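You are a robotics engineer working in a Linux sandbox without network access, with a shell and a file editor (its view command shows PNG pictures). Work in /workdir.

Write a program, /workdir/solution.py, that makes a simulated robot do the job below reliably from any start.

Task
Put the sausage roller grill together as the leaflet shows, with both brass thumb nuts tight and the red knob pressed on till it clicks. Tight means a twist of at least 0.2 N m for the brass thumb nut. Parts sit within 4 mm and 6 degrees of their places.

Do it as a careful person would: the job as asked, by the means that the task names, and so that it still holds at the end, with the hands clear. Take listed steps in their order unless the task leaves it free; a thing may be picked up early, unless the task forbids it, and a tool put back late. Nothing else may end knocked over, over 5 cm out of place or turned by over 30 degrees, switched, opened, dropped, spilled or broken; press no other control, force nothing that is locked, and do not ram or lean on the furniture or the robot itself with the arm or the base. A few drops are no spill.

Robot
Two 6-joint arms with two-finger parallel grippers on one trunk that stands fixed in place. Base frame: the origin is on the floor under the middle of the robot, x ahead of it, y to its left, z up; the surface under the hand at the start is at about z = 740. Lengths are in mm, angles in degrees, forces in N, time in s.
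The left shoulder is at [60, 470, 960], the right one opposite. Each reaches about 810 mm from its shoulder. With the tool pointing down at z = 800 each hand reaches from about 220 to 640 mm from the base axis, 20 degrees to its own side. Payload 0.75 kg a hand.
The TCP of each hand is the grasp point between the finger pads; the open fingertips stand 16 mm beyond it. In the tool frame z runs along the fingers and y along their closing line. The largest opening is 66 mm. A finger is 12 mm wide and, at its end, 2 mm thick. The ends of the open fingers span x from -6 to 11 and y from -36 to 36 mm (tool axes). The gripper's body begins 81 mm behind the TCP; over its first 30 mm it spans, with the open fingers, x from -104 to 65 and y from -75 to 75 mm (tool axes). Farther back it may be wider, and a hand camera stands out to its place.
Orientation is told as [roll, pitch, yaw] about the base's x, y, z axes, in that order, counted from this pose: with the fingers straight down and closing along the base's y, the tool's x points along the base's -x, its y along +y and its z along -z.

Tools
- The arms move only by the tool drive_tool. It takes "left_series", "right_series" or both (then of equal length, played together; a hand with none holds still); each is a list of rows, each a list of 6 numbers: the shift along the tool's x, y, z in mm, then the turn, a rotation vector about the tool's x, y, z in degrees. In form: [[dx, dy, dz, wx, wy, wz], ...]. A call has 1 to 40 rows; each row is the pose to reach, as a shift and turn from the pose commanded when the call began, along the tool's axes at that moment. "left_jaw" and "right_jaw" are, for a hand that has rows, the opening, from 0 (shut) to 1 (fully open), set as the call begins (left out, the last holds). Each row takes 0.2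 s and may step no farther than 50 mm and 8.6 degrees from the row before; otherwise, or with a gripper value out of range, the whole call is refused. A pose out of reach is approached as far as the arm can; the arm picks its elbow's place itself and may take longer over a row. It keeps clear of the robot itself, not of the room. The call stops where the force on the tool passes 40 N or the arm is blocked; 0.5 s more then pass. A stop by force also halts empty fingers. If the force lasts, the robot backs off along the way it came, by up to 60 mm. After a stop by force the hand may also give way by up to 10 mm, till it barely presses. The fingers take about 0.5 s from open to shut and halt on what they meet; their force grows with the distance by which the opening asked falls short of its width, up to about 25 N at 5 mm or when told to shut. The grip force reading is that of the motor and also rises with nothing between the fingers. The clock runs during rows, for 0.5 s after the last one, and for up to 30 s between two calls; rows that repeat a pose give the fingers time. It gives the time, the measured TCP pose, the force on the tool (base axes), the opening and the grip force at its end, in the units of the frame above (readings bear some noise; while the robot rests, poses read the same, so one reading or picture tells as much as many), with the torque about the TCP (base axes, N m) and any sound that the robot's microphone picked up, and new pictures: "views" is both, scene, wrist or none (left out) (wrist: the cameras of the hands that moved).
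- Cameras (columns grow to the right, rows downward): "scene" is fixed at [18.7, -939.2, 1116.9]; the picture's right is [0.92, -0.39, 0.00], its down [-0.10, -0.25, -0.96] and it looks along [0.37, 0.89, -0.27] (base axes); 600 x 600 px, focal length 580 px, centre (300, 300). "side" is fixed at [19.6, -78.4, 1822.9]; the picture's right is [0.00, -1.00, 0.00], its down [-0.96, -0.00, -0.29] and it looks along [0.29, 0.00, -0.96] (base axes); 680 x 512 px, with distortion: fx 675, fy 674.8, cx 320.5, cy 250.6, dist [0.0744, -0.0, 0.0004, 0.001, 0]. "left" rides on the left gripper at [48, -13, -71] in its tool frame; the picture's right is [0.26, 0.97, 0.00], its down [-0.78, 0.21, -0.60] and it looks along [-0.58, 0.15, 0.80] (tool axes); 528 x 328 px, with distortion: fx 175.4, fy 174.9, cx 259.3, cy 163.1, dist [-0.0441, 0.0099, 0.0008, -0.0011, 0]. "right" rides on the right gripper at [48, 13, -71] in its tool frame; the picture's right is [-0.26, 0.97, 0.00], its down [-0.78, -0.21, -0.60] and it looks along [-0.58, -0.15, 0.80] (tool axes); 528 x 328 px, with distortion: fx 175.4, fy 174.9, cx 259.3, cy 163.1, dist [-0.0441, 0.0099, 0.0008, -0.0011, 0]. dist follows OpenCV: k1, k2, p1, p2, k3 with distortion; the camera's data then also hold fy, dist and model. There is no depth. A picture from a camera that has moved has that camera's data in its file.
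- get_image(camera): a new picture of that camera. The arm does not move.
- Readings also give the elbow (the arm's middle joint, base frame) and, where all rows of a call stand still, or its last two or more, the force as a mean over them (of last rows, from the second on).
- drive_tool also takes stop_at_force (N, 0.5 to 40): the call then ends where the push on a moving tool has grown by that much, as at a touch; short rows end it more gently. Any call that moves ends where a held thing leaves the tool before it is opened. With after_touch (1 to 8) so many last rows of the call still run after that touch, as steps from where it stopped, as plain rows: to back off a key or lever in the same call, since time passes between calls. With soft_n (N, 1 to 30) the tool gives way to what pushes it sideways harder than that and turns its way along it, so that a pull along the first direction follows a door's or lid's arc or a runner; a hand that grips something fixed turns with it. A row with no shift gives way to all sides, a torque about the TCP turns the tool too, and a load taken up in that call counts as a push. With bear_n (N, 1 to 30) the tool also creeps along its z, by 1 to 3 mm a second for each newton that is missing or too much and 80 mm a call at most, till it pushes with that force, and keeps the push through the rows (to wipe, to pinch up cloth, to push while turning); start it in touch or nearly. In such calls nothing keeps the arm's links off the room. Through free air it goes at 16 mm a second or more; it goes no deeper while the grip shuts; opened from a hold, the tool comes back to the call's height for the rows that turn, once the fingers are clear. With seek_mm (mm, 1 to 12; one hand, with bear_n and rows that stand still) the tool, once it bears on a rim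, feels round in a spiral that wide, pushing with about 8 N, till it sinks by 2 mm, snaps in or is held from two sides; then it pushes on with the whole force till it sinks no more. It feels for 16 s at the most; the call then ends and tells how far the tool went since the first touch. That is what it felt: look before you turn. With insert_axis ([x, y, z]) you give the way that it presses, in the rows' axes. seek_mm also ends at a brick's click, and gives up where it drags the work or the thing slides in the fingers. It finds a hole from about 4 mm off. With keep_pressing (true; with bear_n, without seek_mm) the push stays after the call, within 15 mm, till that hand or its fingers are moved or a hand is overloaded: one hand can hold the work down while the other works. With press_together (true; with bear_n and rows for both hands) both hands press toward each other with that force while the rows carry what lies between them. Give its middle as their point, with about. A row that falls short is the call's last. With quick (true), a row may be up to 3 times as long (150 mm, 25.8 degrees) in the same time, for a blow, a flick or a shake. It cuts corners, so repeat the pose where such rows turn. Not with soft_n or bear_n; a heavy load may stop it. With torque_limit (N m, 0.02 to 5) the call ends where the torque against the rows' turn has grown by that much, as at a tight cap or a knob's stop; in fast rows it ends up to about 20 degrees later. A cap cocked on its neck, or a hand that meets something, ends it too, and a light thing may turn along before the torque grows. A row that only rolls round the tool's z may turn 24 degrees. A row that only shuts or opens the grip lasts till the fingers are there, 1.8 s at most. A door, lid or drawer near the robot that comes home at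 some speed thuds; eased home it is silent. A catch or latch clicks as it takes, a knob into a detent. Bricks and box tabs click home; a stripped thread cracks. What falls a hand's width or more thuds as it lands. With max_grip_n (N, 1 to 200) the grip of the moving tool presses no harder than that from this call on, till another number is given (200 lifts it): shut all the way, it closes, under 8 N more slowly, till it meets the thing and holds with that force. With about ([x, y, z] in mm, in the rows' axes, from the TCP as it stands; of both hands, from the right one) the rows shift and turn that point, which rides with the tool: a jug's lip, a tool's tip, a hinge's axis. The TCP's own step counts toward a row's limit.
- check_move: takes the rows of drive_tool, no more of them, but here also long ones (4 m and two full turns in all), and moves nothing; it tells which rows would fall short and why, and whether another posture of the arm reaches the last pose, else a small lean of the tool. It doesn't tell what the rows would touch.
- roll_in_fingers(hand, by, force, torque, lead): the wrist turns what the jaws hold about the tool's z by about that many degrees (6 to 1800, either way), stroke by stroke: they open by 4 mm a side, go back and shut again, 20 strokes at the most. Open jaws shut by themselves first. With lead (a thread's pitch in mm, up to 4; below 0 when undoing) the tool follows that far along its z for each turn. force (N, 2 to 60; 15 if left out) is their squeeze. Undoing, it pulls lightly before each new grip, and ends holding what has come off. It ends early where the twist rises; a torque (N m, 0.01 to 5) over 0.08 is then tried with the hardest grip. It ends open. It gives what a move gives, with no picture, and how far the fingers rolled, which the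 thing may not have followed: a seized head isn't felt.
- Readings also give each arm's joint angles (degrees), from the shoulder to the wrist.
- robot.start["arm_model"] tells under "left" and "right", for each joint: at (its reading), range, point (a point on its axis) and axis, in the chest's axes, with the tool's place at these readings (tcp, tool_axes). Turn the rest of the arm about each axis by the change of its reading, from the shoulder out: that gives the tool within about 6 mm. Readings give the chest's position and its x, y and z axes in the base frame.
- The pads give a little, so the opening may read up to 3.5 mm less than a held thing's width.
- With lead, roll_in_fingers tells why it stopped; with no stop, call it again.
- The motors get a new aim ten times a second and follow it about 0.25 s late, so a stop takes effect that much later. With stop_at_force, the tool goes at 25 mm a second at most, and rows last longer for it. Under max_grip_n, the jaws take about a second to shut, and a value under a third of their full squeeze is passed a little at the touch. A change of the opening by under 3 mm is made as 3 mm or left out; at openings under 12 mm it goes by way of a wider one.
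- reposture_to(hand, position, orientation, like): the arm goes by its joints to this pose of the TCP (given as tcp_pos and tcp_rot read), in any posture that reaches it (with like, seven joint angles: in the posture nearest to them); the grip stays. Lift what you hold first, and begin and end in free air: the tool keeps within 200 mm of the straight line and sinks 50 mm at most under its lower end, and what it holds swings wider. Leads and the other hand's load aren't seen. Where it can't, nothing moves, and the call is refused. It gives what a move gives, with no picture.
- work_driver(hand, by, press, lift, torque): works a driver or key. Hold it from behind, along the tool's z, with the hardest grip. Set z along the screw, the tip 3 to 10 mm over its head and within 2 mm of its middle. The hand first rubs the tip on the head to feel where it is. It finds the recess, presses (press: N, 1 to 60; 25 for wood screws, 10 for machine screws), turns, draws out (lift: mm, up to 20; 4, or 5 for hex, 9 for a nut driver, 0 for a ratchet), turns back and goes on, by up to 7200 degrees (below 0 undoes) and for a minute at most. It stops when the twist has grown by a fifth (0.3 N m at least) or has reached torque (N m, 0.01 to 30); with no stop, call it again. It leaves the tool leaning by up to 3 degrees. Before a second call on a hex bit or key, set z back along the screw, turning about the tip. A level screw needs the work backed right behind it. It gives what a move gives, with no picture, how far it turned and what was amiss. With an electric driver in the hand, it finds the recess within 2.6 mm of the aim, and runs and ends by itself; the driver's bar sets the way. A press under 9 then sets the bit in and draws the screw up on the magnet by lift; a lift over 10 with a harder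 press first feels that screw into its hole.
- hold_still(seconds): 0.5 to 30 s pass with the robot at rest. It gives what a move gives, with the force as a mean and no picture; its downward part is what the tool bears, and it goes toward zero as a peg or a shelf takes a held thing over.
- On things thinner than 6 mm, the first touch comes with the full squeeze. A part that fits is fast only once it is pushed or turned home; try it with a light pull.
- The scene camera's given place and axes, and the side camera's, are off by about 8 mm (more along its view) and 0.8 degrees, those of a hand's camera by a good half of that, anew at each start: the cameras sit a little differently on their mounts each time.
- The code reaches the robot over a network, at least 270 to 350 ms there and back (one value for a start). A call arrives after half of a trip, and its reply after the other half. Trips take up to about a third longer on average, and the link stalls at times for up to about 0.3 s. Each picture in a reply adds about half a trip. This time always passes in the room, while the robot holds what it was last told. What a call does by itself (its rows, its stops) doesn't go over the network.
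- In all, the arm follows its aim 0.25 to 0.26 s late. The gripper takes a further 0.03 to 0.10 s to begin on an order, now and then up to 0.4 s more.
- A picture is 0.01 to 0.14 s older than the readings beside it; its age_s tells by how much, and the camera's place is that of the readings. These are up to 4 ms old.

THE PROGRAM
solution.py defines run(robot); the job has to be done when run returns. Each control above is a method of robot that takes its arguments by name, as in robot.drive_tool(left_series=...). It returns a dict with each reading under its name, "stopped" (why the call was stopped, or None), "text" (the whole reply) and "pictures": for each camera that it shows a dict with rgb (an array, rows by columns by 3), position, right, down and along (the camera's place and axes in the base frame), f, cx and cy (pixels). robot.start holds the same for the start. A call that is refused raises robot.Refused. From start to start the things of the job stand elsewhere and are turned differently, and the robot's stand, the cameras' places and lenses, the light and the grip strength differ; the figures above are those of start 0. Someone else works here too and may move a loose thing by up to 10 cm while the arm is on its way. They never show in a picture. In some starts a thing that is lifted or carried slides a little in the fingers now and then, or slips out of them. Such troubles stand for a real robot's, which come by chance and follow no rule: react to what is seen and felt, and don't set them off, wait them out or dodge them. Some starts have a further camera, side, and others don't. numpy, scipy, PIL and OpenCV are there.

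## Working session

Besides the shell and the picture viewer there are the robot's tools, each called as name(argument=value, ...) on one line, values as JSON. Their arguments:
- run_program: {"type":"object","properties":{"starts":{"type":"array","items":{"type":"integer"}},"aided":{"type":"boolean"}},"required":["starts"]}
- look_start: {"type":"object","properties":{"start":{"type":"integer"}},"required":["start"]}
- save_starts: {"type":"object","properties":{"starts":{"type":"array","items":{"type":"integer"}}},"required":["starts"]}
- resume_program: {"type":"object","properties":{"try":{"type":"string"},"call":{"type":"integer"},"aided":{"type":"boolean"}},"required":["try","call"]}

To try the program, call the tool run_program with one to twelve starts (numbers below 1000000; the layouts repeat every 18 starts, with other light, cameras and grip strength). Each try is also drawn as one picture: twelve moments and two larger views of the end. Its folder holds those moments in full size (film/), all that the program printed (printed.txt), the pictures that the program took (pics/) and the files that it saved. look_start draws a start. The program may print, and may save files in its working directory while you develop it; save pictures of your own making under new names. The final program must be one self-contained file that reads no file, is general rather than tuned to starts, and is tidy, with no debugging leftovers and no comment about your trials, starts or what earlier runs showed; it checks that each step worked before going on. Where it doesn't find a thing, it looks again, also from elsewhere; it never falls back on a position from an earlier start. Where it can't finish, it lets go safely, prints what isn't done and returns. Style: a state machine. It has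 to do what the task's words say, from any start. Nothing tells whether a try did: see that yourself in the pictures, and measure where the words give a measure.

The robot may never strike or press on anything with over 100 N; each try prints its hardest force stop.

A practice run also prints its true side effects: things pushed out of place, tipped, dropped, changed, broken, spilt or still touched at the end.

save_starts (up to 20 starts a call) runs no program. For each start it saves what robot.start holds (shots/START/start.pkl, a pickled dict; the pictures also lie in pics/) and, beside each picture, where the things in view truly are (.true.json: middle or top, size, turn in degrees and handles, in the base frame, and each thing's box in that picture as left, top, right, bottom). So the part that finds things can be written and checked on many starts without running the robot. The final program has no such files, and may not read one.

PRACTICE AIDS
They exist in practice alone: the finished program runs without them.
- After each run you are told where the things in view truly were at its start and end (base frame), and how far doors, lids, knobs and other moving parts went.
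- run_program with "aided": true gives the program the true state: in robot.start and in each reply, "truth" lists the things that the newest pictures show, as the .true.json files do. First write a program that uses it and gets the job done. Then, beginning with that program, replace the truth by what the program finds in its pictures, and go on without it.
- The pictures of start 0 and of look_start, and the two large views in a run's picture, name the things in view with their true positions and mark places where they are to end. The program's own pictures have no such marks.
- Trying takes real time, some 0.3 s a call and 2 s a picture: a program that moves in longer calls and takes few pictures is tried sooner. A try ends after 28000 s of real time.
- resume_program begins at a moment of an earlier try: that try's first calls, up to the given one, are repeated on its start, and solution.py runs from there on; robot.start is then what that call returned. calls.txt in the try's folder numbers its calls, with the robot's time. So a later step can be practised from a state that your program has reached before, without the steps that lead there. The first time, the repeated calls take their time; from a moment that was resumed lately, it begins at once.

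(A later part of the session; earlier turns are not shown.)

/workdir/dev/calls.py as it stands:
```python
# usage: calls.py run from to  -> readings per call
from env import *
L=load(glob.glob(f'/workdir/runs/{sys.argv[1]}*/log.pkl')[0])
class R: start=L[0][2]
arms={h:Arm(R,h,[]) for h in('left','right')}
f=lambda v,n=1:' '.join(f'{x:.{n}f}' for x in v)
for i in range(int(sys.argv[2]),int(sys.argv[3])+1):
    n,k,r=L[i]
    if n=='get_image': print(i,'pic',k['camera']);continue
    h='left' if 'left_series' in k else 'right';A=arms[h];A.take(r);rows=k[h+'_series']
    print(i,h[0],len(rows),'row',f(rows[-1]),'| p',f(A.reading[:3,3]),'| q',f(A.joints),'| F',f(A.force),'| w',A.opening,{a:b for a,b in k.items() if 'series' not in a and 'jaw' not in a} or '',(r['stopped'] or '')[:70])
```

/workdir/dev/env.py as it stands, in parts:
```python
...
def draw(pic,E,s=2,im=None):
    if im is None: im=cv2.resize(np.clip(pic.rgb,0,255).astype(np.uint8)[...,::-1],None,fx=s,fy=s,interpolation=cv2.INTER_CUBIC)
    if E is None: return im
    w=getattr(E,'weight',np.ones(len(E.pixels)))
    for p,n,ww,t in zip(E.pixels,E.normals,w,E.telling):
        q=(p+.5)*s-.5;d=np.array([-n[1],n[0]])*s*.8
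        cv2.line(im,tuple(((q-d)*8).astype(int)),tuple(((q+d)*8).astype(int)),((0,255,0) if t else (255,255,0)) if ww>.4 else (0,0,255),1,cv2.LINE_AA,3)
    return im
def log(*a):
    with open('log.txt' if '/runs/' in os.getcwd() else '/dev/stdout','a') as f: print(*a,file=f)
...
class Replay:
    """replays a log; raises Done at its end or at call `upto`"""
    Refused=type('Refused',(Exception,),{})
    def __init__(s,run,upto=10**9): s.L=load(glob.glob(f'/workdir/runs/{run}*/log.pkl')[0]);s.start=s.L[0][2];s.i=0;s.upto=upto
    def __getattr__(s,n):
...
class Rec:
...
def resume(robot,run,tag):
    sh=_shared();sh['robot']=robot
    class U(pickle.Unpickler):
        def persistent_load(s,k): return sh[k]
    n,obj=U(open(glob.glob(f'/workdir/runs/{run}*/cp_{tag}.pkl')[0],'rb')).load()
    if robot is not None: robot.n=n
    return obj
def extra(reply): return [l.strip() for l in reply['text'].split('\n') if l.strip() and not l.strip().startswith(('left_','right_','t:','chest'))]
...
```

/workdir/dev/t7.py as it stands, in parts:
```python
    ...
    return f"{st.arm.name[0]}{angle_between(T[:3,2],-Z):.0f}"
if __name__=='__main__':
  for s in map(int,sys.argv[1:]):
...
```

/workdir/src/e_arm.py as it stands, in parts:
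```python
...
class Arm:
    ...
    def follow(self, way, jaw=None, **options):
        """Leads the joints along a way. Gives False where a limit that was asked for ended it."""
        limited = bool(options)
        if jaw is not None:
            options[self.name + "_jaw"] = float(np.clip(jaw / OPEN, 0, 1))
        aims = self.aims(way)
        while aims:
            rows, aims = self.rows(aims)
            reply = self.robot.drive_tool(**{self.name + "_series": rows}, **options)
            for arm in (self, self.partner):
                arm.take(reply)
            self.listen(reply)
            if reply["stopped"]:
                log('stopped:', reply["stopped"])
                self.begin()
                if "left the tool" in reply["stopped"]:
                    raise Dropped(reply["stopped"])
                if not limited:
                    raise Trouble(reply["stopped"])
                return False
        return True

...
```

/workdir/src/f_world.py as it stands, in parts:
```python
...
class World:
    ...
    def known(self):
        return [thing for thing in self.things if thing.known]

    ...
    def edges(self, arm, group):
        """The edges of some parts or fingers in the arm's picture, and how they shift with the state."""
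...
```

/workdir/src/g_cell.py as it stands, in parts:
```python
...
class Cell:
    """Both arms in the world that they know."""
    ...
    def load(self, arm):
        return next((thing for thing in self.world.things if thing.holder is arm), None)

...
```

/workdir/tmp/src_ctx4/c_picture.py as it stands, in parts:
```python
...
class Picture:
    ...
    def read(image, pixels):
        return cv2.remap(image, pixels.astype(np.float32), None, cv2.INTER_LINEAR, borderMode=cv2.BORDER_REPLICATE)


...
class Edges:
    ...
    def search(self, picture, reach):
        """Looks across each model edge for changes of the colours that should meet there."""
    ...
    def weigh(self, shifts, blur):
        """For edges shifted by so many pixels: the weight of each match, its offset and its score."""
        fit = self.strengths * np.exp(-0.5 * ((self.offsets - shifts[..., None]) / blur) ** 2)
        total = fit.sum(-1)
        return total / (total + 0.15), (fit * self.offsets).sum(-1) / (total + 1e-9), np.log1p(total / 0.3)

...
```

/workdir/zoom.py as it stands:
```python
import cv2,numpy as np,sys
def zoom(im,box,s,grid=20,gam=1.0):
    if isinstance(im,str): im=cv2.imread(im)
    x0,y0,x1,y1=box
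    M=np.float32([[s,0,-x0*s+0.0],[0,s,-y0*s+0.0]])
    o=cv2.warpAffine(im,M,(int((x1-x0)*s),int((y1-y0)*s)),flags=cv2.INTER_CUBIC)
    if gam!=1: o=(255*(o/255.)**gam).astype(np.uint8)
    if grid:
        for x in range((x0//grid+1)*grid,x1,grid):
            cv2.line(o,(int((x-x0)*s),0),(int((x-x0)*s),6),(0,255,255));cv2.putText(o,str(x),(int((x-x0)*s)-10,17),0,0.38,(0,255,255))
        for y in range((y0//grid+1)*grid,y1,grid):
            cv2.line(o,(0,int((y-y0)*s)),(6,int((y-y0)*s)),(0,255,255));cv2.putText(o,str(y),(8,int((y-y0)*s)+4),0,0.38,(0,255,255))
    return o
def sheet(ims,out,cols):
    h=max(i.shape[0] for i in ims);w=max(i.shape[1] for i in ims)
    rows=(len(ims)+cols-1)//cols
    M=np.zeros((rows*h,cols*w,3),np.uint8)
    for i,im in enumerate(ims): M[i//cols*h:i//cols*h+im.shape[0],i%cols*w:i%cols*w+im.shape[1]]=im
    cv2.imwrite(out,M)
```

View /workdir/tmp/a.png

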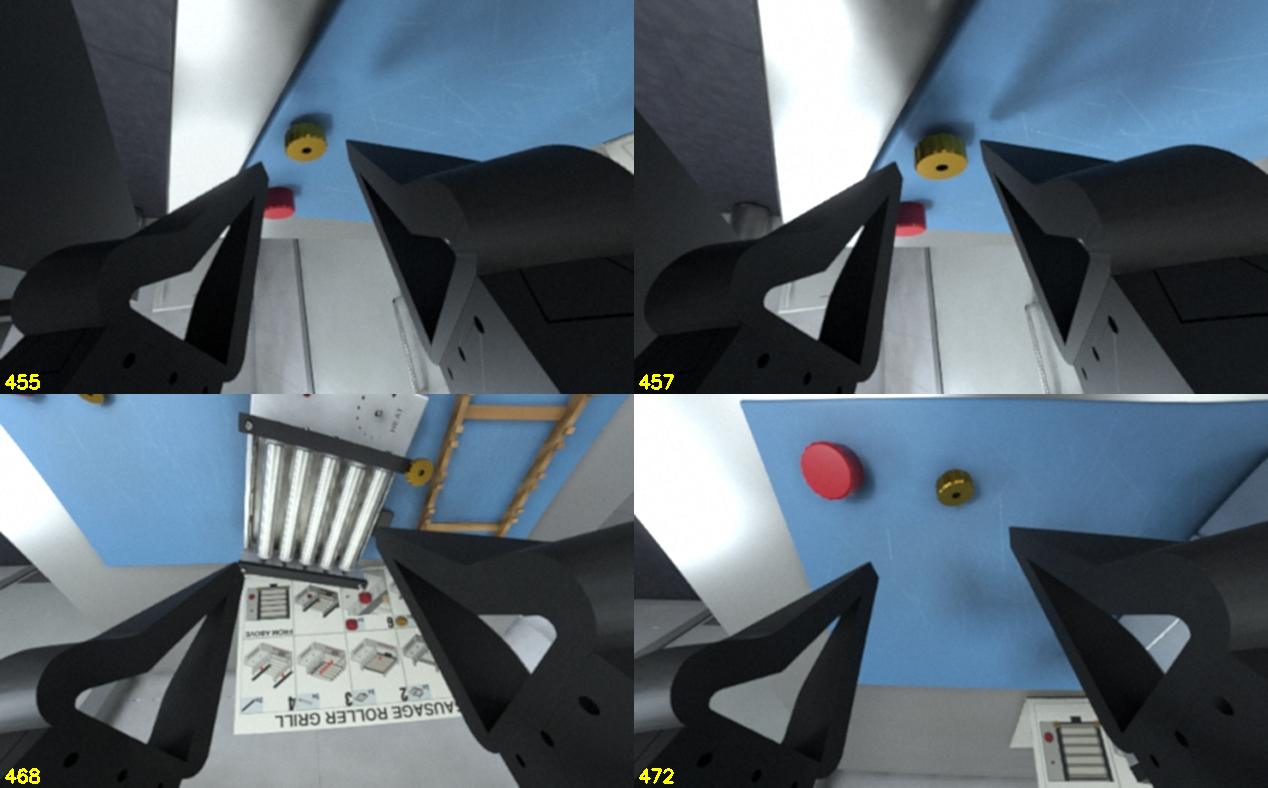

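```bash
cd /workdir/dev; export OMP_NUM_THREADS=1 OPENBLAS_NUM_THREADS=1; python - <<'E'
from env import *
import collections
for run in ['022_start33','023_start19','023_start28','024_start18','024_start46','024_start29','024_start45']:
    L=load(glob.glob(f'/workdir/runs/{run}*/log.pkl')[0]);c=collections.defaultdict(list)
    for i,(n,k,r) in enumerate(L[1:],1):
        if n=='drive_tool':
            for l in extra(r): c[re.sub(r'[-\d.]+','#',l)[:260]].append(i)
    print(run)
    for k,v in c.items(): print('   ',len(v),v[:12],k)
L=load(glob.glob(f'/workdir/runs/024_start18/log.pkl')[0]);print(L[458][2]['text'][:400]);print([k for k in L[458][2]])
E
```

```text
022_start33
    171 [1, 5, 7, 11, 70, 72, 74, 75, 76, 77, 78, 79] left joints allow a turn about the tool's z of: [#, #]
    342 [2, 4, 9, 12, 14, 16, 18, 20, 22, 24, 26, 28] right joints allow a turn about the tool's z of: [#, #]
    1 [510] stopped in row # (right hand): the torque grew by the amount asked; the commanded pose is now the measured one
    1 [611] stopped in row # (left hand): the torque grew by the amount asked; the commanded pose is now the measured one
    1 [620] left hand out of reach, approached as far as the arm can: row # (row #: joint # at its end (# is at the shoulder); short by # mm and # degrees)
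    1 [663] heard: snap
023_start19
    119 [1, 4, 6, 14, 16, 47, 49, 51, 52, 53, 54, 55] left joints allow a turn about the tool's z of: [#, #]
    24 [2, 8, 10, 12, 17, 19, 21, 23, 25, 27, 29, 31] right joints allow a turn about the tool's z of: [#, #]
023_start28
    108 [1, 3, 10, 13, 15, 17, 19, 21, 23, 25, 27, 29] right joints allow a turn about the tool's z of: [#, #]
    4 [4, 6, 8, 12] left joints allow a turn about the tool's z of: [#, #]
024_start18
    190 [1, 4, 6, 8, 57, 58, 66, 68, 70, 71, 72, 73] left joints allow a turn about the tool's z of: [#, #]
    188 [2, 9, 11, 13, 15, 17, 19, 21, 23, 25, 27, 29] right joints allow a turn about the tool's z of: [#, #]
    2 [443, 447] stopped in row # (left hand): the torque grew by the amount asked; the commanded pose is now the measured one
    4 [458, 459, 460, 461] right hand out of reach, approached as far as the arm can: row # (row #: the arm would meet the robot's body; short by # mm and # degrees)
024_start46
    26 [1, 4, 6, 8, 13, 19, 87, 88, 149, 150, 216, 217] left joints allow a turn about the tool's z of: [#, #]
    137 [2, 10, 12, 15, 17, 20, 22, 24, 26, 28, 30, 32] right joints allow a turn about the tool's z of: [#, #]
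    108 [86, 87, 88, 89, 91, 92, 93, 94, 95, 97, 99, 101] stops so far: #, the hardest at # N
    1 [86] stopped in row # (right hand): the force on the tool passed its limit at # N (the readings are from after the stop); the commanded pose is now the measured one
024_start29
    113 [1, 5, 7, 9, 13, 17, 36, 37, 87, 89, 91, 92] left joints allow a turn about the tool's z of: [#, #]
    370 [2, 4, 10, 12, 15, 18, 20, 22, 24, 26, 28, 30] right joints allow a turn about the tool's z of: [#, #]
    2 [510, 605] stopped in row # (right hand): the torque grew by the amount asked; the commanded pose is now the measured one
    1 [608] right hand out of reach, approached as far as the arm can: row # (row #: the arm can't take that pose from this posture; short by # mm and # degrees)
    1 [645] heard: snap
024_start45
    245 [1, 8, 10, 12, 14, 16, 18, 22, 24, 26, 28, 32] right joints allow a turn about the tool's z of: [#, #]
    247 [3, 5, 7, 20, 30, 47, 78, 80, 81, 82, 83, 84] left joints allow a turn about the tool's z of: [#, #]
t: 910.4
left_tcp_pos: [383.0, 36.1, 946.7]
left_tcp_rot: [-0.9, -3.1, -111.9]
left_contact_force: [1.8, -2.3, -1.4]
left_ft_torque: [-0.12, -0.03, 0.02]
left_gripper_width: 38.0
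left_finger_force: 0.2
left_joint angles: [52.2, 40.0, 0.0, 51.1, 3.1, 88.3, -59.9]
left_elbow: [206.1, 281.9, 1151.8]
right_tcp_pos: [260.2, -345.3, 781.0]
right_tcp_rot: [-0.5, -29.2, -47.2]
right_contact_force: [1.2, 1
['stopped', 'text', 't', 'left_tcp_pos', 'left_tcp_rot', 'left_contact_force', 'left_ft_torque', 'left_gripper_width', 'left_finger_force', 'left_joint angles', 'left_elbow', 'right_tcp_pos', 'right_tcp_rot', 'right_contact_force', 'right_ft_torque', 'right_gripper_width', 'right_finger_force', 'right_joint angles', 'right_elbow', 'right hand out of reach, approached as far as the arm can', "right joints allow a turn about the tool's z of", 'chest position', 'chest axes', 'pictures']
```

```bash
cd /workdir/dev; export OMP_NUM_THREADS=1 OPENBLAS_NUM_THREADS=1; cp -r ../src ../tmp/src_024; cat > rp.py <<'E'
# usage: rp.py run checkpoint state cols scale call...   replays with the present code, drawing the model on some pictures
from env import *
import env
def replay(run,tag,state,upto,hook=None,patch=None):
    R=Replay(run,upto);A=resume(R,run,tag);R.i=R.n
    class N:
        def __get__(s,o,t): return o.i
        def __set__(s,o,v): pass
    Replay.n=N()
    env.save=lambda *a:None
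    ol=Cell.look
    def look(s,arm,*a,**k):
        r=ol(s,arm,*a,**k)
        if hook: hook(s,arm,R.i)
        return r
    Cell.look=look;A.take_stock=getattr(A,state)
    if patch: patch(A)
    try: A.run()
    except Done as e: print('end',e)
    Cell.look=ol
    return A
def overlay(C,arm,s):
    W=C.world;E,_=W.edges(arm,W.known());E.search(arm.picture,4);E.weight=E.weigh(np.zeros(len(E.points)),1.)[0]
    return draw(arm.picture,E,s)
if __name__=='__main__':
    run,tag,state,cols,s,*calls=sys.argv[1:];calls=sorted(map(int,calls));ims=[];s=float(s);last=calls[-1]+12
    env.log=lambda *a:None
    def hook(C,arm,i):
        if calls and i>=calls[0]:
            calls.pop(0);im=overlay(C,arm,s);cv2.putText(im,str(i),(4,im.shape[0]-6),0,.6,(0,255,255),2);ims.append(im)
    replay(run,tag,state,last,hook);sheet(ims,'/workdir/tmp/a.png',int(cols))
E
python rp.py 024_start46 thepan fetch 2 1.6 59 66 72 76 ; python calls.py 024_start46 66 86 | cut -c1-150
```

```text
66 pic right
67 r 14 row -256.0 -33.6 -95.1 0.7 -7.9 9.5 | p 462.9 -114.1 909.2 | q 39.0 46.6 -34.3 7.0 71.4 -43.3 | F 1.0 1.6 1.1 | w 2.6  
68 pic right
69 r 3 row 3.9 -5.5 24.4 -0.1 0.1 2.0 | p 467.3 -114.5 883.8 | q 38.6 49.1 -33.9 7.3 69.2 -42.2 | F -1.9 -1.5 0.0 | w 2.6  
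70 r 2 row -7.4 3.3 -14.6 1.3 -1.6 -1.6 | p 467.6 -110.9 883.7 | q 38.9 49.2 -34.0 7.3 68.6 -42.6 | F 10.4 7.8 -2.3 | w 2.6  
71 r 2 row 3.6 -1.2 -1.4 -0.0 0.1 0.4 | p 465.3 -112.8 882.6 | q 38.9 48.6 -32.7 7.4 67.8 -43.0 | F 11.4 10.0 -3.6 | w 2.6  
72 r 2 row 1.3 -1.7 9.4 -0.6 1.1 0.8 | p 464.6 -113.5 883.5 | q 38.8 48.6 -32.9 7.4 68.4 -42.4 | F -7.5 -5.8 -2.6 | w 2.6  
73 pic right
74 r 2 row -5.1 1.3 -0.0 0.4 1.2 -0.2 | p 468.3 -110.6 886.9 | q 39.3 49.5 -35.3 6.0 70.0 -41.2 | F -9.6 -8.4 -2.7 | w 2.6  
75 r 2 row 3.9 3.9 6.0 -0.7 0.9 -0.0 | p 466.8 -110.0 885.8 | q 39.6 49.7 -35.5 5.6 70.3 -40.5 | F 1.6 0.6 0.7 | w 2.6  
76 r 2 row 1.8 -2.1 1.3 -0.3 -0.4 -0.4 | p 466.1 -110.5 882.9 | q 39.4 49.9 -35.3 6.0 70.3 -41.3 | F -3.1 -2.4 0.2 | w 2.6  
77 pic right
78 r 24 row -3.8 0.1 7.2 0.7 0.6 0.5 | p 468.0 -107.3 874.2 | q 39.7 51.1 -35.8 5.6 69.4 -40.2 | F -6.1 -5.8 -0.5 | w 2.6  
79 pic right
80 r 4 row 7.8 2.5 31.9 -0.4 2.3 -0.1 | p 468.5 -108.7 852.4 | q 39.9 53.2 -35.2 4.6 67.8 -40.5 | F -0.9 -1.5 12.1 | w 2.6  
81 r 2 row 0.8 1.8 7.1 -0.2 0.6 0.6 | p 468.7 -108.6 852.2 | q 40.1 53.1 -35.2 4.0 67.6 -39.6 | F 0.0 -1.1 19.4 | w 2.6  
82 r 2 row 0.5 2.6 6.9 -0.9 0.2 -0.2 | p 468.9 -108.6 852.2 | q 40.1 53.2 -35.2 4.0 67.6 -39.8 | F -0.1 -0.7 23.5 | w 2.6  
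83 r 2 row 1.0 2.1 6.9 -0.8 0.3 0.7 | p 468.9 -108.7 852.3 | q 39.9 53.1 -35.2 4.5 67.6 -39.8 | F -11.6 -12.5 24.3 | w 2.6  
84 pic right
85 r 2 row -1.5 -0.4 3.6 -0.1 0.8 -0.2 | p 469.3 -108.4 852.2 | q 39.9 53.7 -36.2 4.5 68.6 -39.6 | F -16.1 -16.3 27.8 | w 2.6  
86 r 2 row 3.6 3.7 10.1 -0.5 1.0 -0.3 | p 469.4 -108.4 852.5 | q 39.9 53.7 -36.3 4.6 68.8 -39.7 | F 1.4 2.3 3.3 | w 2.6  stopped in row 2 (right hand)Traceback (most recent call last):
  File "/workdir/dev/rp.py", line 31, in <module>
    replay(run,tag,state,last,hook);sheet(ims,'/workdir/tmp/a.png',int(cols))
    ~~~~~~^^^^^^^^^^^^^^^^^^^^^^^^^
  File "/workdir/dev/rp.py", line 5, in replay
    R=Replay(run,upto);A=resume(R,run,tag);R.i=R.n
                         ~~~~~~^^^^^^^^^^^
  File "/workdir/dev/env.py", line 57, in resume
    n,obj=U(open(glob.glob(f'/workdir/runs/{run}*/cp_{tag}.pkl')[0],'rb')).load()
          ~~~~~~~~~~~~~~~~~~~~~~~~~~~~~~~~~~~~~~~~~~~~~~~~~~~~~~~~~~~~~~~~~~~~~^^
AttributeError: Can't get attribute 'Refused' on <module '__main__' from '/workdir/dev/rp.py'>
```

View /workdir/tmp/a.png

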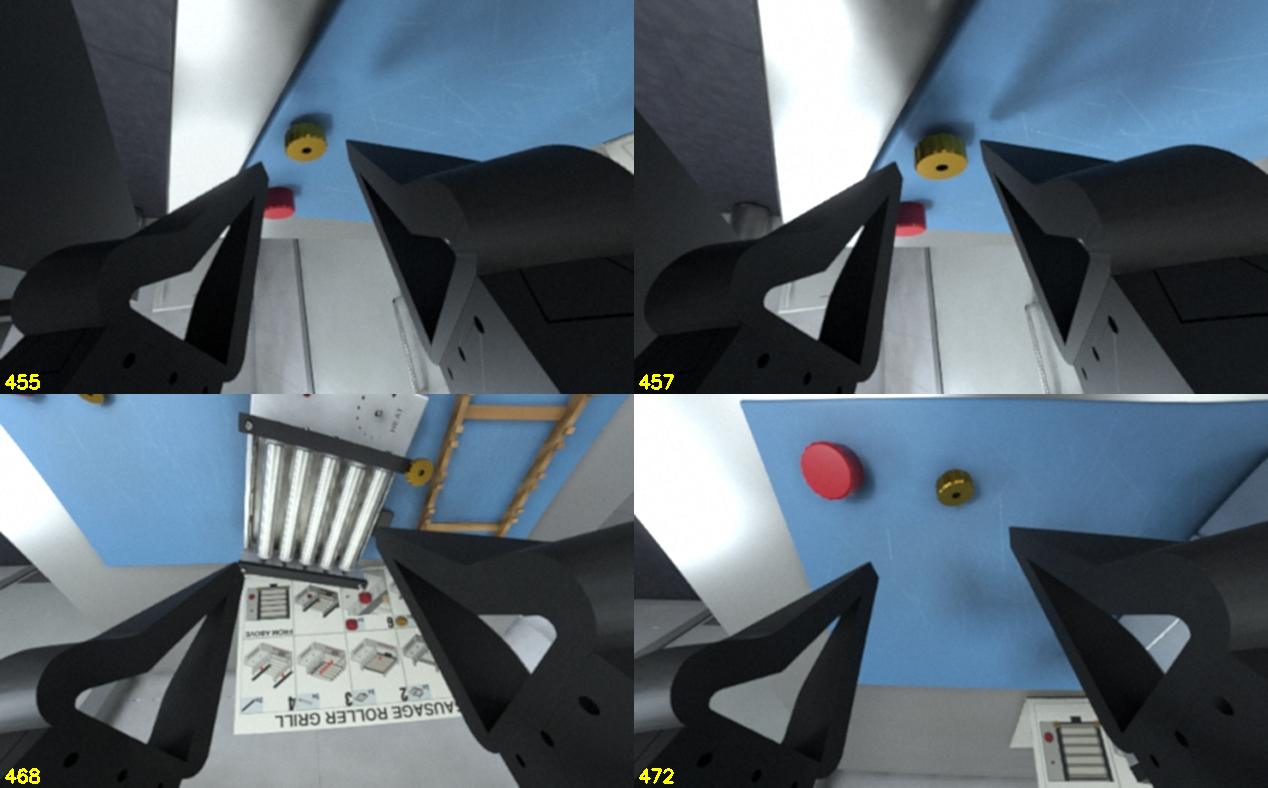

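```bash
cd /workdir/dev; export OMP_NUM_THREADS=1 OPENBLAS_NUM_THREADS=1; python - <<'E'
s=open('env.py').read()
s=s.replace("""        def persistent_load(s,k): return sh[k]
""","""        def persistent_load(s,k): return sh[k]
        def find_class(s,m,n): return getattr(robot,'Refused',KeyError) if n=='Refused' else super().find_class(m,n)
""")
open('env.py','w').write(s)
E
python rp.py 024_start46 thepan fetch 2 1.6 59 66 72 76
```

```text
Trouble in fit: stopped in row 2 (right hand): the force on the tool passed its limit at 42 N (the readings are from after the stop); the commanded pose is now the measured one
end 89 drive_tool
```

View /workdir/tmp/a.png

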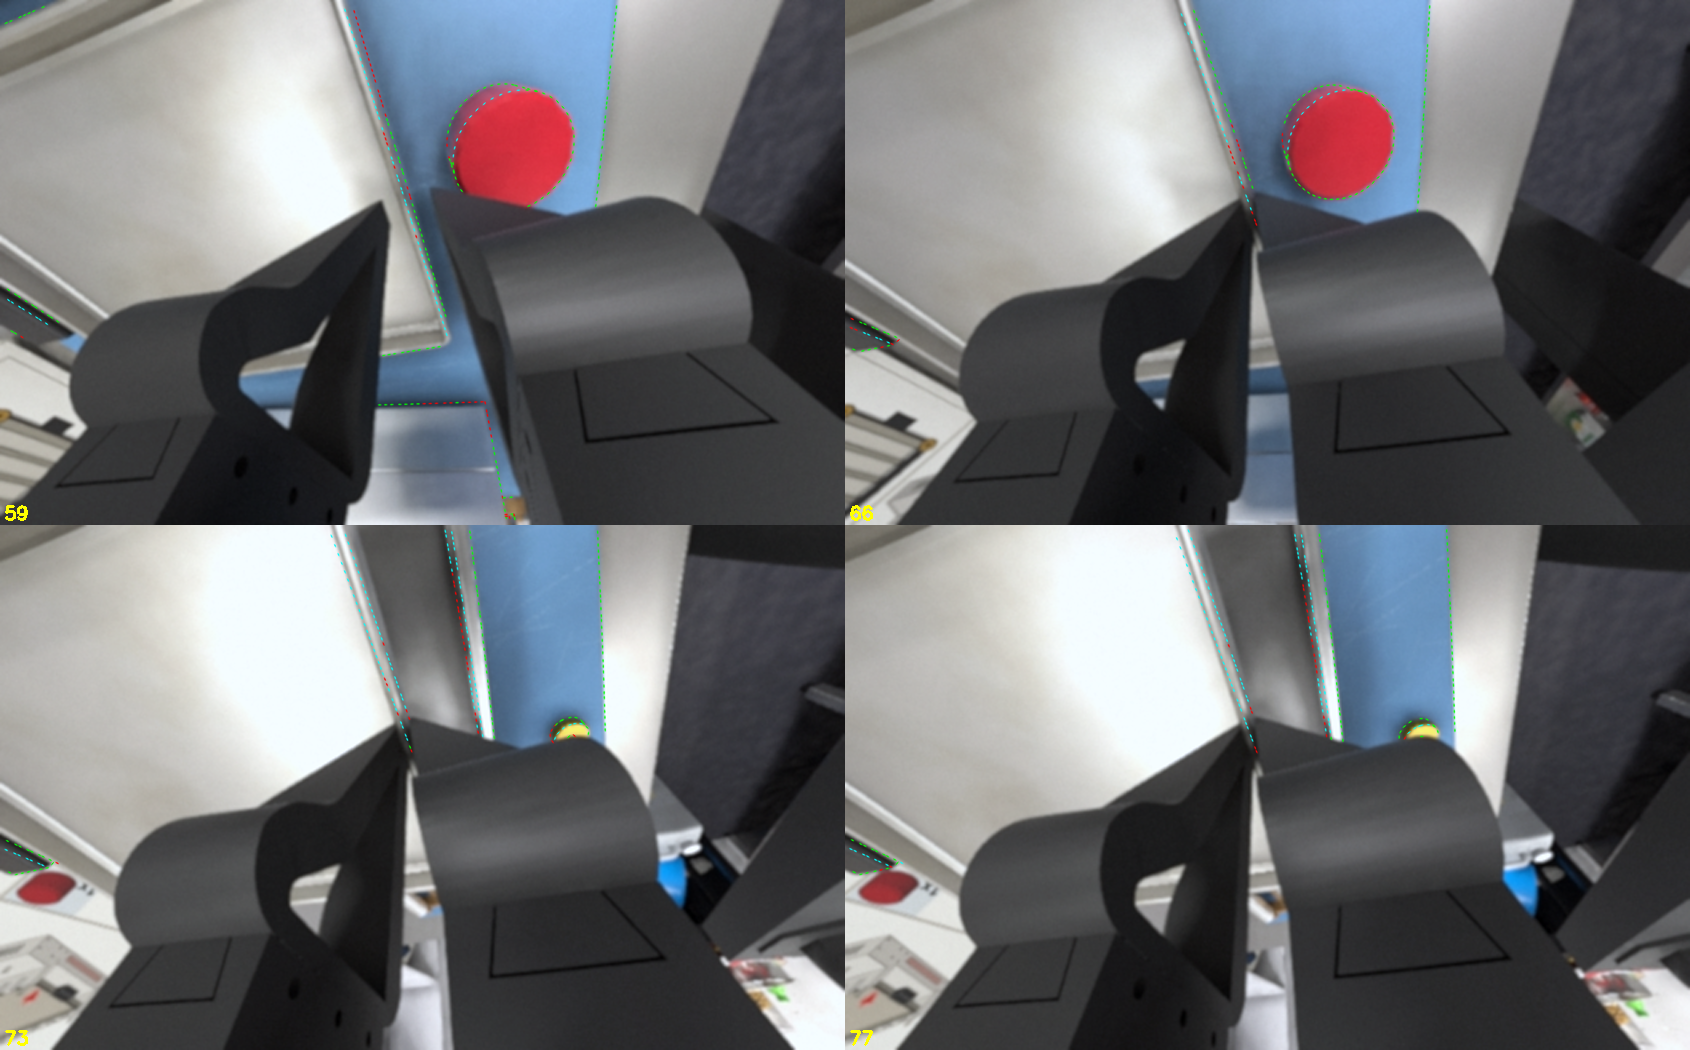

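```bash
cd /workdir/dev; grep -v "^      track" ../runs/024_start45/log.txt | cut -c1-150 | awk '/fetch the pan/,/choose roller 2/' | head -80; grep -n "track body\|ODD body\|TROUBLE\|located body" ../runs/024_start45/log.txt | head -30
```

```text
== fetch the pan 67.0 call 35
plan [('r', 10, [-105.0, 1.0, 21.0]), ('r', 10, [-105.0, 1.0, 21.0])]
  gripped pan 26.4 [ 0.3  1.1  0.5  0.5 -0.1 -0.2]
== fit the pan 85.9 call 46
  steer [[-0.9, -0.1, 5.8], [-0.9, -0.0, 4.1], [-1.1, -0.5, -8.1], [-1.1, -0.6, -6.4]] 0.71/53
  steer [[0.9, 2.0, 0.8], [0.9, 1.9, 0.8], [1.0, 1.8, 3.9], [1.0, 2.0, 3.8]] 0.73/79
  steer [[-1.1, 0.5, 0.2], [-1.1, -0.1, 0.1], [-0.6, -0.1, -0.4], [-0.6, 0.5, -0.4]] 0.72/54
  lowered [[-0.1, -1.6, -10.4], [-0.1, 1.1, -11.8], [-2.3, 1.0, -13.6], [-2.3, -1.7, -12.2]] [ -8.3 -11.   -3.2]
  steer [[-1.4, -2.2, 0.7], [-1.4, 0.4, -0.2], [-3.6, 0.3, -4.9], [-3.6, -2.3, -4.0]] 0.57/12
  steer [[0.4, 1.2, -0.2], [0.4, 0.7, 0.5], [0.8, 0.7, 1.7], [0.8, 1.2, 1.1]] 0.52/13
  lowered [[-2.4, -1.1, -6.6], [-2.4, -0.0, -7.4], [-3.3, -0.0, -8.8], [-3.3, -1.1, -7.9]] [-5.9 -7.  -1.2]
  down [[2.9, 0.8, 1.5], [2.9, -0.0, 2.5], [3.6, -0.0, 3.4], [3.6, 0.8, 2.5]] [0.1 0.  3.2]
  released True [[4.6, 0.3, 3.5], [4.6, 3.6, 1.9], [1.9, 3.6, -1.0], [1.9, 0.3, 0.6]]
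checkpoint thepanin call 76
== fasten the pan 133.9 call 76
poke left 5.9999999999999645 [-127.67   -4.     24.91]
  pushed 3 25.78491889225262 24.623350435055226 [-8.4 11.1  1.4]
== check the pan 152.6 call 85
  checked [-2.8 -0.7 -0.4]
TROUBLE in check: the pan is not home
checkpoint trouble88 call 88
== recover the pan 160.9 call 88
== fasten the pan 169.6 call 95
poke left 5.9999999999999645 [-127.67   -4.     24.91]
  pushed 4 2.860060741637767 0.8892446752172756 [-7.9 12.   1.1]
== check the pan 187.9 call 105
  checked [-2.4 -0.6 -0. ]
== choose roller 1 187.9 call 105
checkpoint roller1 call 105
== fetch roller 1 187.9 call 105
plan [('l', 20, [0.0, 1.0, 11.0]), ('l', 36, [0.0, 1.0, 11.0])]
      ODD roller 0.13/39
      ODD roller 0.21/60
  gripped roller 24.0 [-0.4  0.6  0.1 -0.2  0.2 -0.2]
      ODD roller 0.14/29
      ODD roller 0.27/73
== fit roller 1 202.5 call 113
  aside 1 0.73/40
  aside -1 0.00/0
  steer [[-0.2, -2.0, -1.6], [9.1, -2.7, -13.5]] 0.48/4
  steer [[0.1, -0.6, -0.5], [-0.3, -0.7, 0.1]] 0.35/7
  lowered [[-1.0, 2.6, -13.6], [0.9, 2.6, -12.8]] [-4.7  3.4 -1.3]
  down [[-1.3, -3.7, 11.3], [2.1, -3.7, 10.6]] [0.1 0.1 8.1]
  released True [[-1.3, -3.4, 10.2], [1.8, -3.5, 8.3]]
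  confirmed [[-2.3, -3.4, 7.5], [1.0, -3.4, 5.9]]
TROUBLE in fit: roller 1 is not in its place
checkpoint trouble137 call 137
== recover roller 1 243.5 call 137
== fetch roller 1 254.4 call 145
plan [('l', 37, [0.0, 1.0, 11.0]), ('l', 36, [0.0, 1.0, 11.0])]
  gripped roller 20.8 [-0.6 -0.4 -1.   0.1 -0.  -0.3]
TROUBLE in fetch: the grip on the roller missed
checkpoint trouble153 call 153
== recover roller 1 272.8 call 153
== fetch roller 1 288.4 call 162
plan [('l', 37, [0.0, 1.0, 11.0]), ('l', 36, [0.0, 1.0, 11.0])]
  gripped roller 21.2 [-0.1 -0.6  0.1 -0.1  0.   0.5]
== fit roller 1 308.1 call 172
  aside 1 0.76/42
  aside -1 0.64/1
  steer [[0.7, -0.3, -1.6], [0.3, -0.3, -1.2]] 0.51/1
  lowered [[0.8, 2.2, -9.1], [0.1, 2.2, -8.3]] [-4.1  3.1 -0.6]
  down [[-0.5, -2.0, 11.5], [1.8, -2.0, 10.6]] [-3.5  4.9 10. ]
  released True [[-0.2, -1.4, 0.5], [0.0, -1.4, 1.0]]
checkpoint roller1in call 187
== fasten roller 1 331.8 call 187
== check roller 1 331.8 call 187
  checked [-0.1 -1.4  0.7]
== choose roller 2 331.8 call 187
5:  located body [522. -20. 819.] 0 0 0.59/211
67:TROUBLE in check: the pan is not home
70:      track body 0 0.61/188 39.6 [-0.3 -0.1  0.1 -0.  -0.  -0.1]
71:      track body 1 0.62/188 40.7 [-0.4 -0.1  0.1 -0.  -0.  -0.1]
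116:TROUBLE in fit: roller 1 is not in its place
119:      track body 0 0.61/184 39.3 [-0.2  0.2  0.1 -0.  -0.  -0. ]
120:      track body 1 0.62/184 39.9 [-0.2  0.2  0.1 -0.   0.  -0. ]
129:TROUBLE in fetch: the grip on the roller missed
132:      track body 0 0.59/194 36.5 [-0.3 -0.3  0.1 -0.  -0.  -0. ]
133:      track body 1 0.61/198 42.4 [-0.4 -0.3  0.1 -0.  -0.  -0. ]
167:      ODD body 0.29/31
170:      ODD body 0.18/36
270:      ODD body 0.33/98
273:TROUBLE in fit: the body has been moved
280:      track body 0 0.66/202 52.0 [ 0.  -0.1  0.  -0.  -0.  -0.1]
281:      track body 1 0.65/201 49.3 [ 0.1 -0.1  0.  -0.  -0.  -0.1]
365:      ODD body 0.14/89
369:TROUBLE in fit: the body has been moved
378:      track body 0 0.14/188 None [0. 0. 0. 0. 0. 0.]
379:      track body 1 0.14/212 None [0. 0. 0. 0. 0. 0.]
432:TROUBLE in recover: the body was not found
485:TROUBLE in recover: the body was not found
538:TROUBLE in recover: the body was not found
591:TROUBLE in recover: the body was not found
643:TROUBLE in recover: the body was not found
694:TROUBLE in recover: the body was not found
748:TROUBLE in recover: the body was not found
```

```bash
cd /workdir/dev; grep -v "^      track" ../runs/024_start29/log.txt | cut -c1-150 | awk '/fasten nut 1/,/withdraw/' ; grep -v "^      track" ../runs/024_start18/log.txt | cut -c1-150 | awk '/fasten nut 1/,/choose nut 2/'
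```

```text
== fasten nut 1 747.9 call 403
strokes right 14.999999999999996 0 -156
  stroke h 6.1 0.69 w 25.7 to -156 [0.  0.3 3.3] [-14.1 -12.1   1.7] [0.14 0.01 0.07] 0.04
  stroke h 4.8 0.62 w 25.4 to -156 [ 2.2 -1.9  1.6] [-12. -12.   0.] [ 0.16 -0.1   0.09] 0.03
  stroke h 4.2 0.67 w 25.4 to -156 [ 1.  -0.6 -1.3] [-13.9 -12.2  -1.9] [ 0.29 -0.09  0.07] -0.01
  stroke h 3.8 0.67 w 25.7 to -157 [ 1.9 -1.3  1. ] [-14.  -13.4   0.6] [ 0.22 -0.06  0.04] -0.02
  stroke h 3.4 0.67 w 25.9 to -156 [ 3.1 -2.7  0.5] [ -9.6 -11.5  -0.3] [ 0.2  -0.2   0.06] -0.03
  stroke h 3.0 0.69 w 25.6 to -156 [ 1.1 -1.1  0.7] [-11.7 -12.3   0.5] [ 0.19 -0.25  0.09] -0.0
  stroke h 2.7 0.69 w 25.4 to -156 [ 2.4 -2.6  0.2] [-10.  -11.6   0. ] [ 0.3  -0.18  0.05] -0.05
  stroke h 2.3 0.63 w 25.4 to -156 [ 4.1 -3.6  6.5] [-13.  -13.3   6.7] [0.03 0.02 0.08] 0.08
      ODD body 0.12/171
      ODD pan 0.12/48
      ODD bar 0.04/27
      ODD bar 0.06/80
      ODD roller 0.30/38
TROUBLE in fasten: the grip on the nut missed
checkpoint trouble475 call 475
== recover nut 1 911.2 call 475
      ODD pan 0.27/52
      ODD bar 0.12/59
      ODD bar 0.28/78
== fasten nut 1 923.0 call 482
strokes right 0.0 90 -240
  stroke h 1.3 0.68 w 25.6 to -240 [ 0.  -0.8  0.9] [ 6.5  4.5 13.9] [-0.1   0.18  0.04] 0.05
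  stroke h 0.0 0.64 w 25.4 to -240 [ 0.2 -0.6 -1.1] [-9.9 -6.7 -0.1] [ 0.1  -0.21  0.03] 0.02
stopped: stopped in row 22 (right hand): the torque grew by the amount asked; the commanded pose is now the measured one
  stroke h 0.0 0.64 w 25.2 to -65 [ 0.4 -0.6 -2. ] [0.4 1.9 0.3] [ 0.15 -0.08 -0.21] -0.22
    tighten -69 [ 0.7 -0.5 -2.1 -0.4  0.2  3.5] [-16.1 -12.9   5.6] [ 0.02 -0.21  0.28] 0.27 25.2
    tighten -73 [ 0.6 -0.7 -2.3 -0.2  0.4  3.7] [ 5.7  3.3 13.8] [-0.22  0.11  0.33] 0.34 25.2
    tighten -77 [ 0.7 -0.6 -2.2 -0.3  0.5  4.2] [-14.4 -12.6   6.1] [ 0.13 -0.16  0.4 ] 0.39 25.2
== check nut 1 1014.3 call 516
  checked [-0.7 -0.  -1. ]
== choose nut 2 1014.3 call 516
checkpoint nut2 call 516
== fetch nut 2 1014.3 call 516
plan [('r', 0, [0.0, 0.0, 20.0]), ('r', 0, [0.0, 0.0, 20.0])]
  gripped nut 25.9 [-0.3  0.6 -0.3 -0.  -0.1  0.5]
== fit nut 2 1029.0 call 525
  steer [[0.1, 0.9, -0.3]] 0.42/90
  lowered [[-0.7, 1.0, -6.7]] [-2.5 -2.9  9.5]
  down [[-0.7, 1.0, -0.2]] [-2.5 -2.9  9.5]
  released True [[-0.7, 0.7, -0.8]]
checkpoint nut2in call 536
== fasten nut 2 1047.6 call 536
strokes right 0.0 96 -234
  stroke h 6.1 0.68 w 25.2 to -234 [-0.3 -0.6 -1.6] [ 0.7 -0.4  2.4] [0.02 0.2  0.02] 0.03
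  stroke h 5.2 0.70 w 25.2 to -233 [ 0.3  0.6 -1.9] [ 1.9  1.5 -0.1] [-0.11  0.15  0.01] 0.02
  stroke h 4.3 0.71 w 25.2 to -233 [0.6 1.2 0.1] [ 0.  -1.1  6.3] [-0.13  0.19 -0.02] -0.01
  stroke h 3.3 0.64 w 25.2 to -234 [-0.5 -1.  -1.6] [-0.1 -3.2  7.2] [0.17 0.   0.01] 0.01
  stroke h 2.5 0.68 w 25.2 to -234 [ 0.1 -0.4 -1. ] [3.5 2.9 6.9] [-0.15  0.16  0.  ] 0.01
  stroke h 1.6 0.68 w 25.2 to -233 [ 0.3  0.4 -1.1] [1.7 1.7 4.1] [-0.15  0.17  0.  ] 0.01
stopped: stopped in row 28 (right hand): the torque grew by the amount asked; the commanded pose is now the measured one
  stroke h 0.6 0.71 w 25.2 to -107 [-0.1 -0.6 -0.8] [ 0.3 -0.2 -0.1] [-0.05 -0.1  -0.16] -0.16
    tighten -111 [-0.2 -0.5 -0.7 -0.4  0.   3.5] [ 3.4  3.1 -9.7] [ 0.22 -0.05  0.22] 0.21 25.2
    tighten -115 [-0.3 -0.5 -0.7 -0.4  0.   4.1] [ 7.4  6.6 -9.1] [-0.22  0.06  0.4 ] 0.4 25.2
== check nut 2 1263.5 call 610
  checked [-0.6  0.1 -0.7]
== choose the knob 1263.5 call 610
checkpoint theknob call 610
== fetch the knob 1263.5 call 610
plan [('r', 15, [-2.0, 0.0, 32.0]), ('r', 15, [-2.0, 0.0, 32.0])]
  gripped knob 33.9 [ 0.  -0.9 -0.1  0.1  0.  -0. ]
== fit the knob 1279.4 call 618
  steer [[0.4, -1.9, 2.7]] 0.66/82
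  steer [[0.0, -1.3, -0.6]] 0.63/82
  steer [[-0.6, -3.3, 5.0]] 0.69/87
  lowered [[-0.6, 0.1, -4.8]] [-2.3 -2.5  0.9]
  down [[-0.6, 0.1, -0.3]] [-2.3 -2.5  0.9]
  released True [[-0.5, -0.5, -9.0]]
checkpoint theknobin call 638
== fasten the knob 1310.3 call 638
poke right 23.99999999999999 [-2.85 -0.   40.74]
HEARD ['snap']
  pressed [ 0.1  0.5 -1.3  0.4 -0.6  0.3] [-3.6 -1.3 26.5] ['snap']
== check the knob 1326.1 call 647
  checked [-0.5 -0.4 -1.3]
== choose [] 1326.1 call 647
== withdraw [] 1326.1 call 647
== fasten nut 1 675.7 call 374
strokes left 0.0 216 -114
  stroke h 5.4 0.63 w 26.0 to -114 [ 0.5  0.6 -2.3] [ 3.9 -2.8  4.6] [ 0.06 -0.14  0.03] 0.03
  stroke h 4.5 0.71 w 25.2 to -113 [ 0.2  0.7 -0.8] [ 0.8 -1.6 -4.5] [-0.15 -0.02  0.04] 0.03
  stroke h 3.6 0.65 w 25.2 to -114 [-0.2  0.4 -3.2] [-0.5  1.7  5.8] [-0.05 -0.09  0.02] 0.02
  stroke h 2.5 0.67 w 25.2 to -114 [ 0.8 -0.3  0.8] [-1.   1.7  4.8] [-0.18 -0.07  0.03] 0.02
  stroke h 1.5 0.58 w 25.2 to -114 [-1.1  1.  -3.4] [-6.5  8.7  0.1] [-0.12 -0.13  0.03] 0.02
  stroke h 0.7 0.70 w 25.2 to -114 [-1.6  1.4 -1.2] [-2.   4.2  8.6] [ 0.02 -0.08  0.05] 0.05
stopped: stopped in row 10 (left hand): the torque grew by the amount asked; the commanded pose is now the measured one
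  stroke h 0.0 0.65 w 25.2 to 147 [ 1.4  1.9 -3. ] [-3.9  5.3 -2.1] [-0.22 -0.07 -0.07] -0.08
    tighten 143 [ 1.4  1.9 -2.9  0.5  0.1  1.9] [ 10.1 -10.4  -6.3] [0.06 0.22 0.09] 0.1 25.2
    tighten 139 [ 1.4  1.8 -2.8  0.2 -0.1  1.8] [ 10.5 -12.7  -4.9] [0.28 0.23 0.03] 0.05 25.2
    tighten 135 [ 1.3  1.8 -2.7  0.2 -0.   1.7] [  5.3  -5.1 -11.2] [-0.09  0.1   0.06] 0.06 25.2
stopped: stopped in row 19 (left hand): the torque grew by the amount asked; the commanded pose is now the measured one
  stroke h 0.0 0.65 w 25.6 to 3 [-0.3 -0.9  0.5] [-0.6  0.4 -0.2] [-0.1  -0.05 -0.05] -0.06
    tighten -1 [-0.3 -0.6  0.4 -0.3 -0.1  2.6] [  9.5 -14.5  -1.6] [0.29 0.24 0.28] 0.3 25.6
    tighten -5 [-0.2 -0.1  0.6 -0.2 -0.2  2.5] [  6.6 -10.2  -6.3] [0.03 0.2  0.32] 0.33 26.0
    tighten -9 [ 0.   0.6  0.6 -0.3  0.1  2.4] [  9.7 -13.   -3.4] [0.23 0.21 0.25] 0.27 26.0
== check nut 1 901.2 call 453
  checked [ 0.1 -0.2 -0.6]
== choose nut 2 901.2 call 453
```

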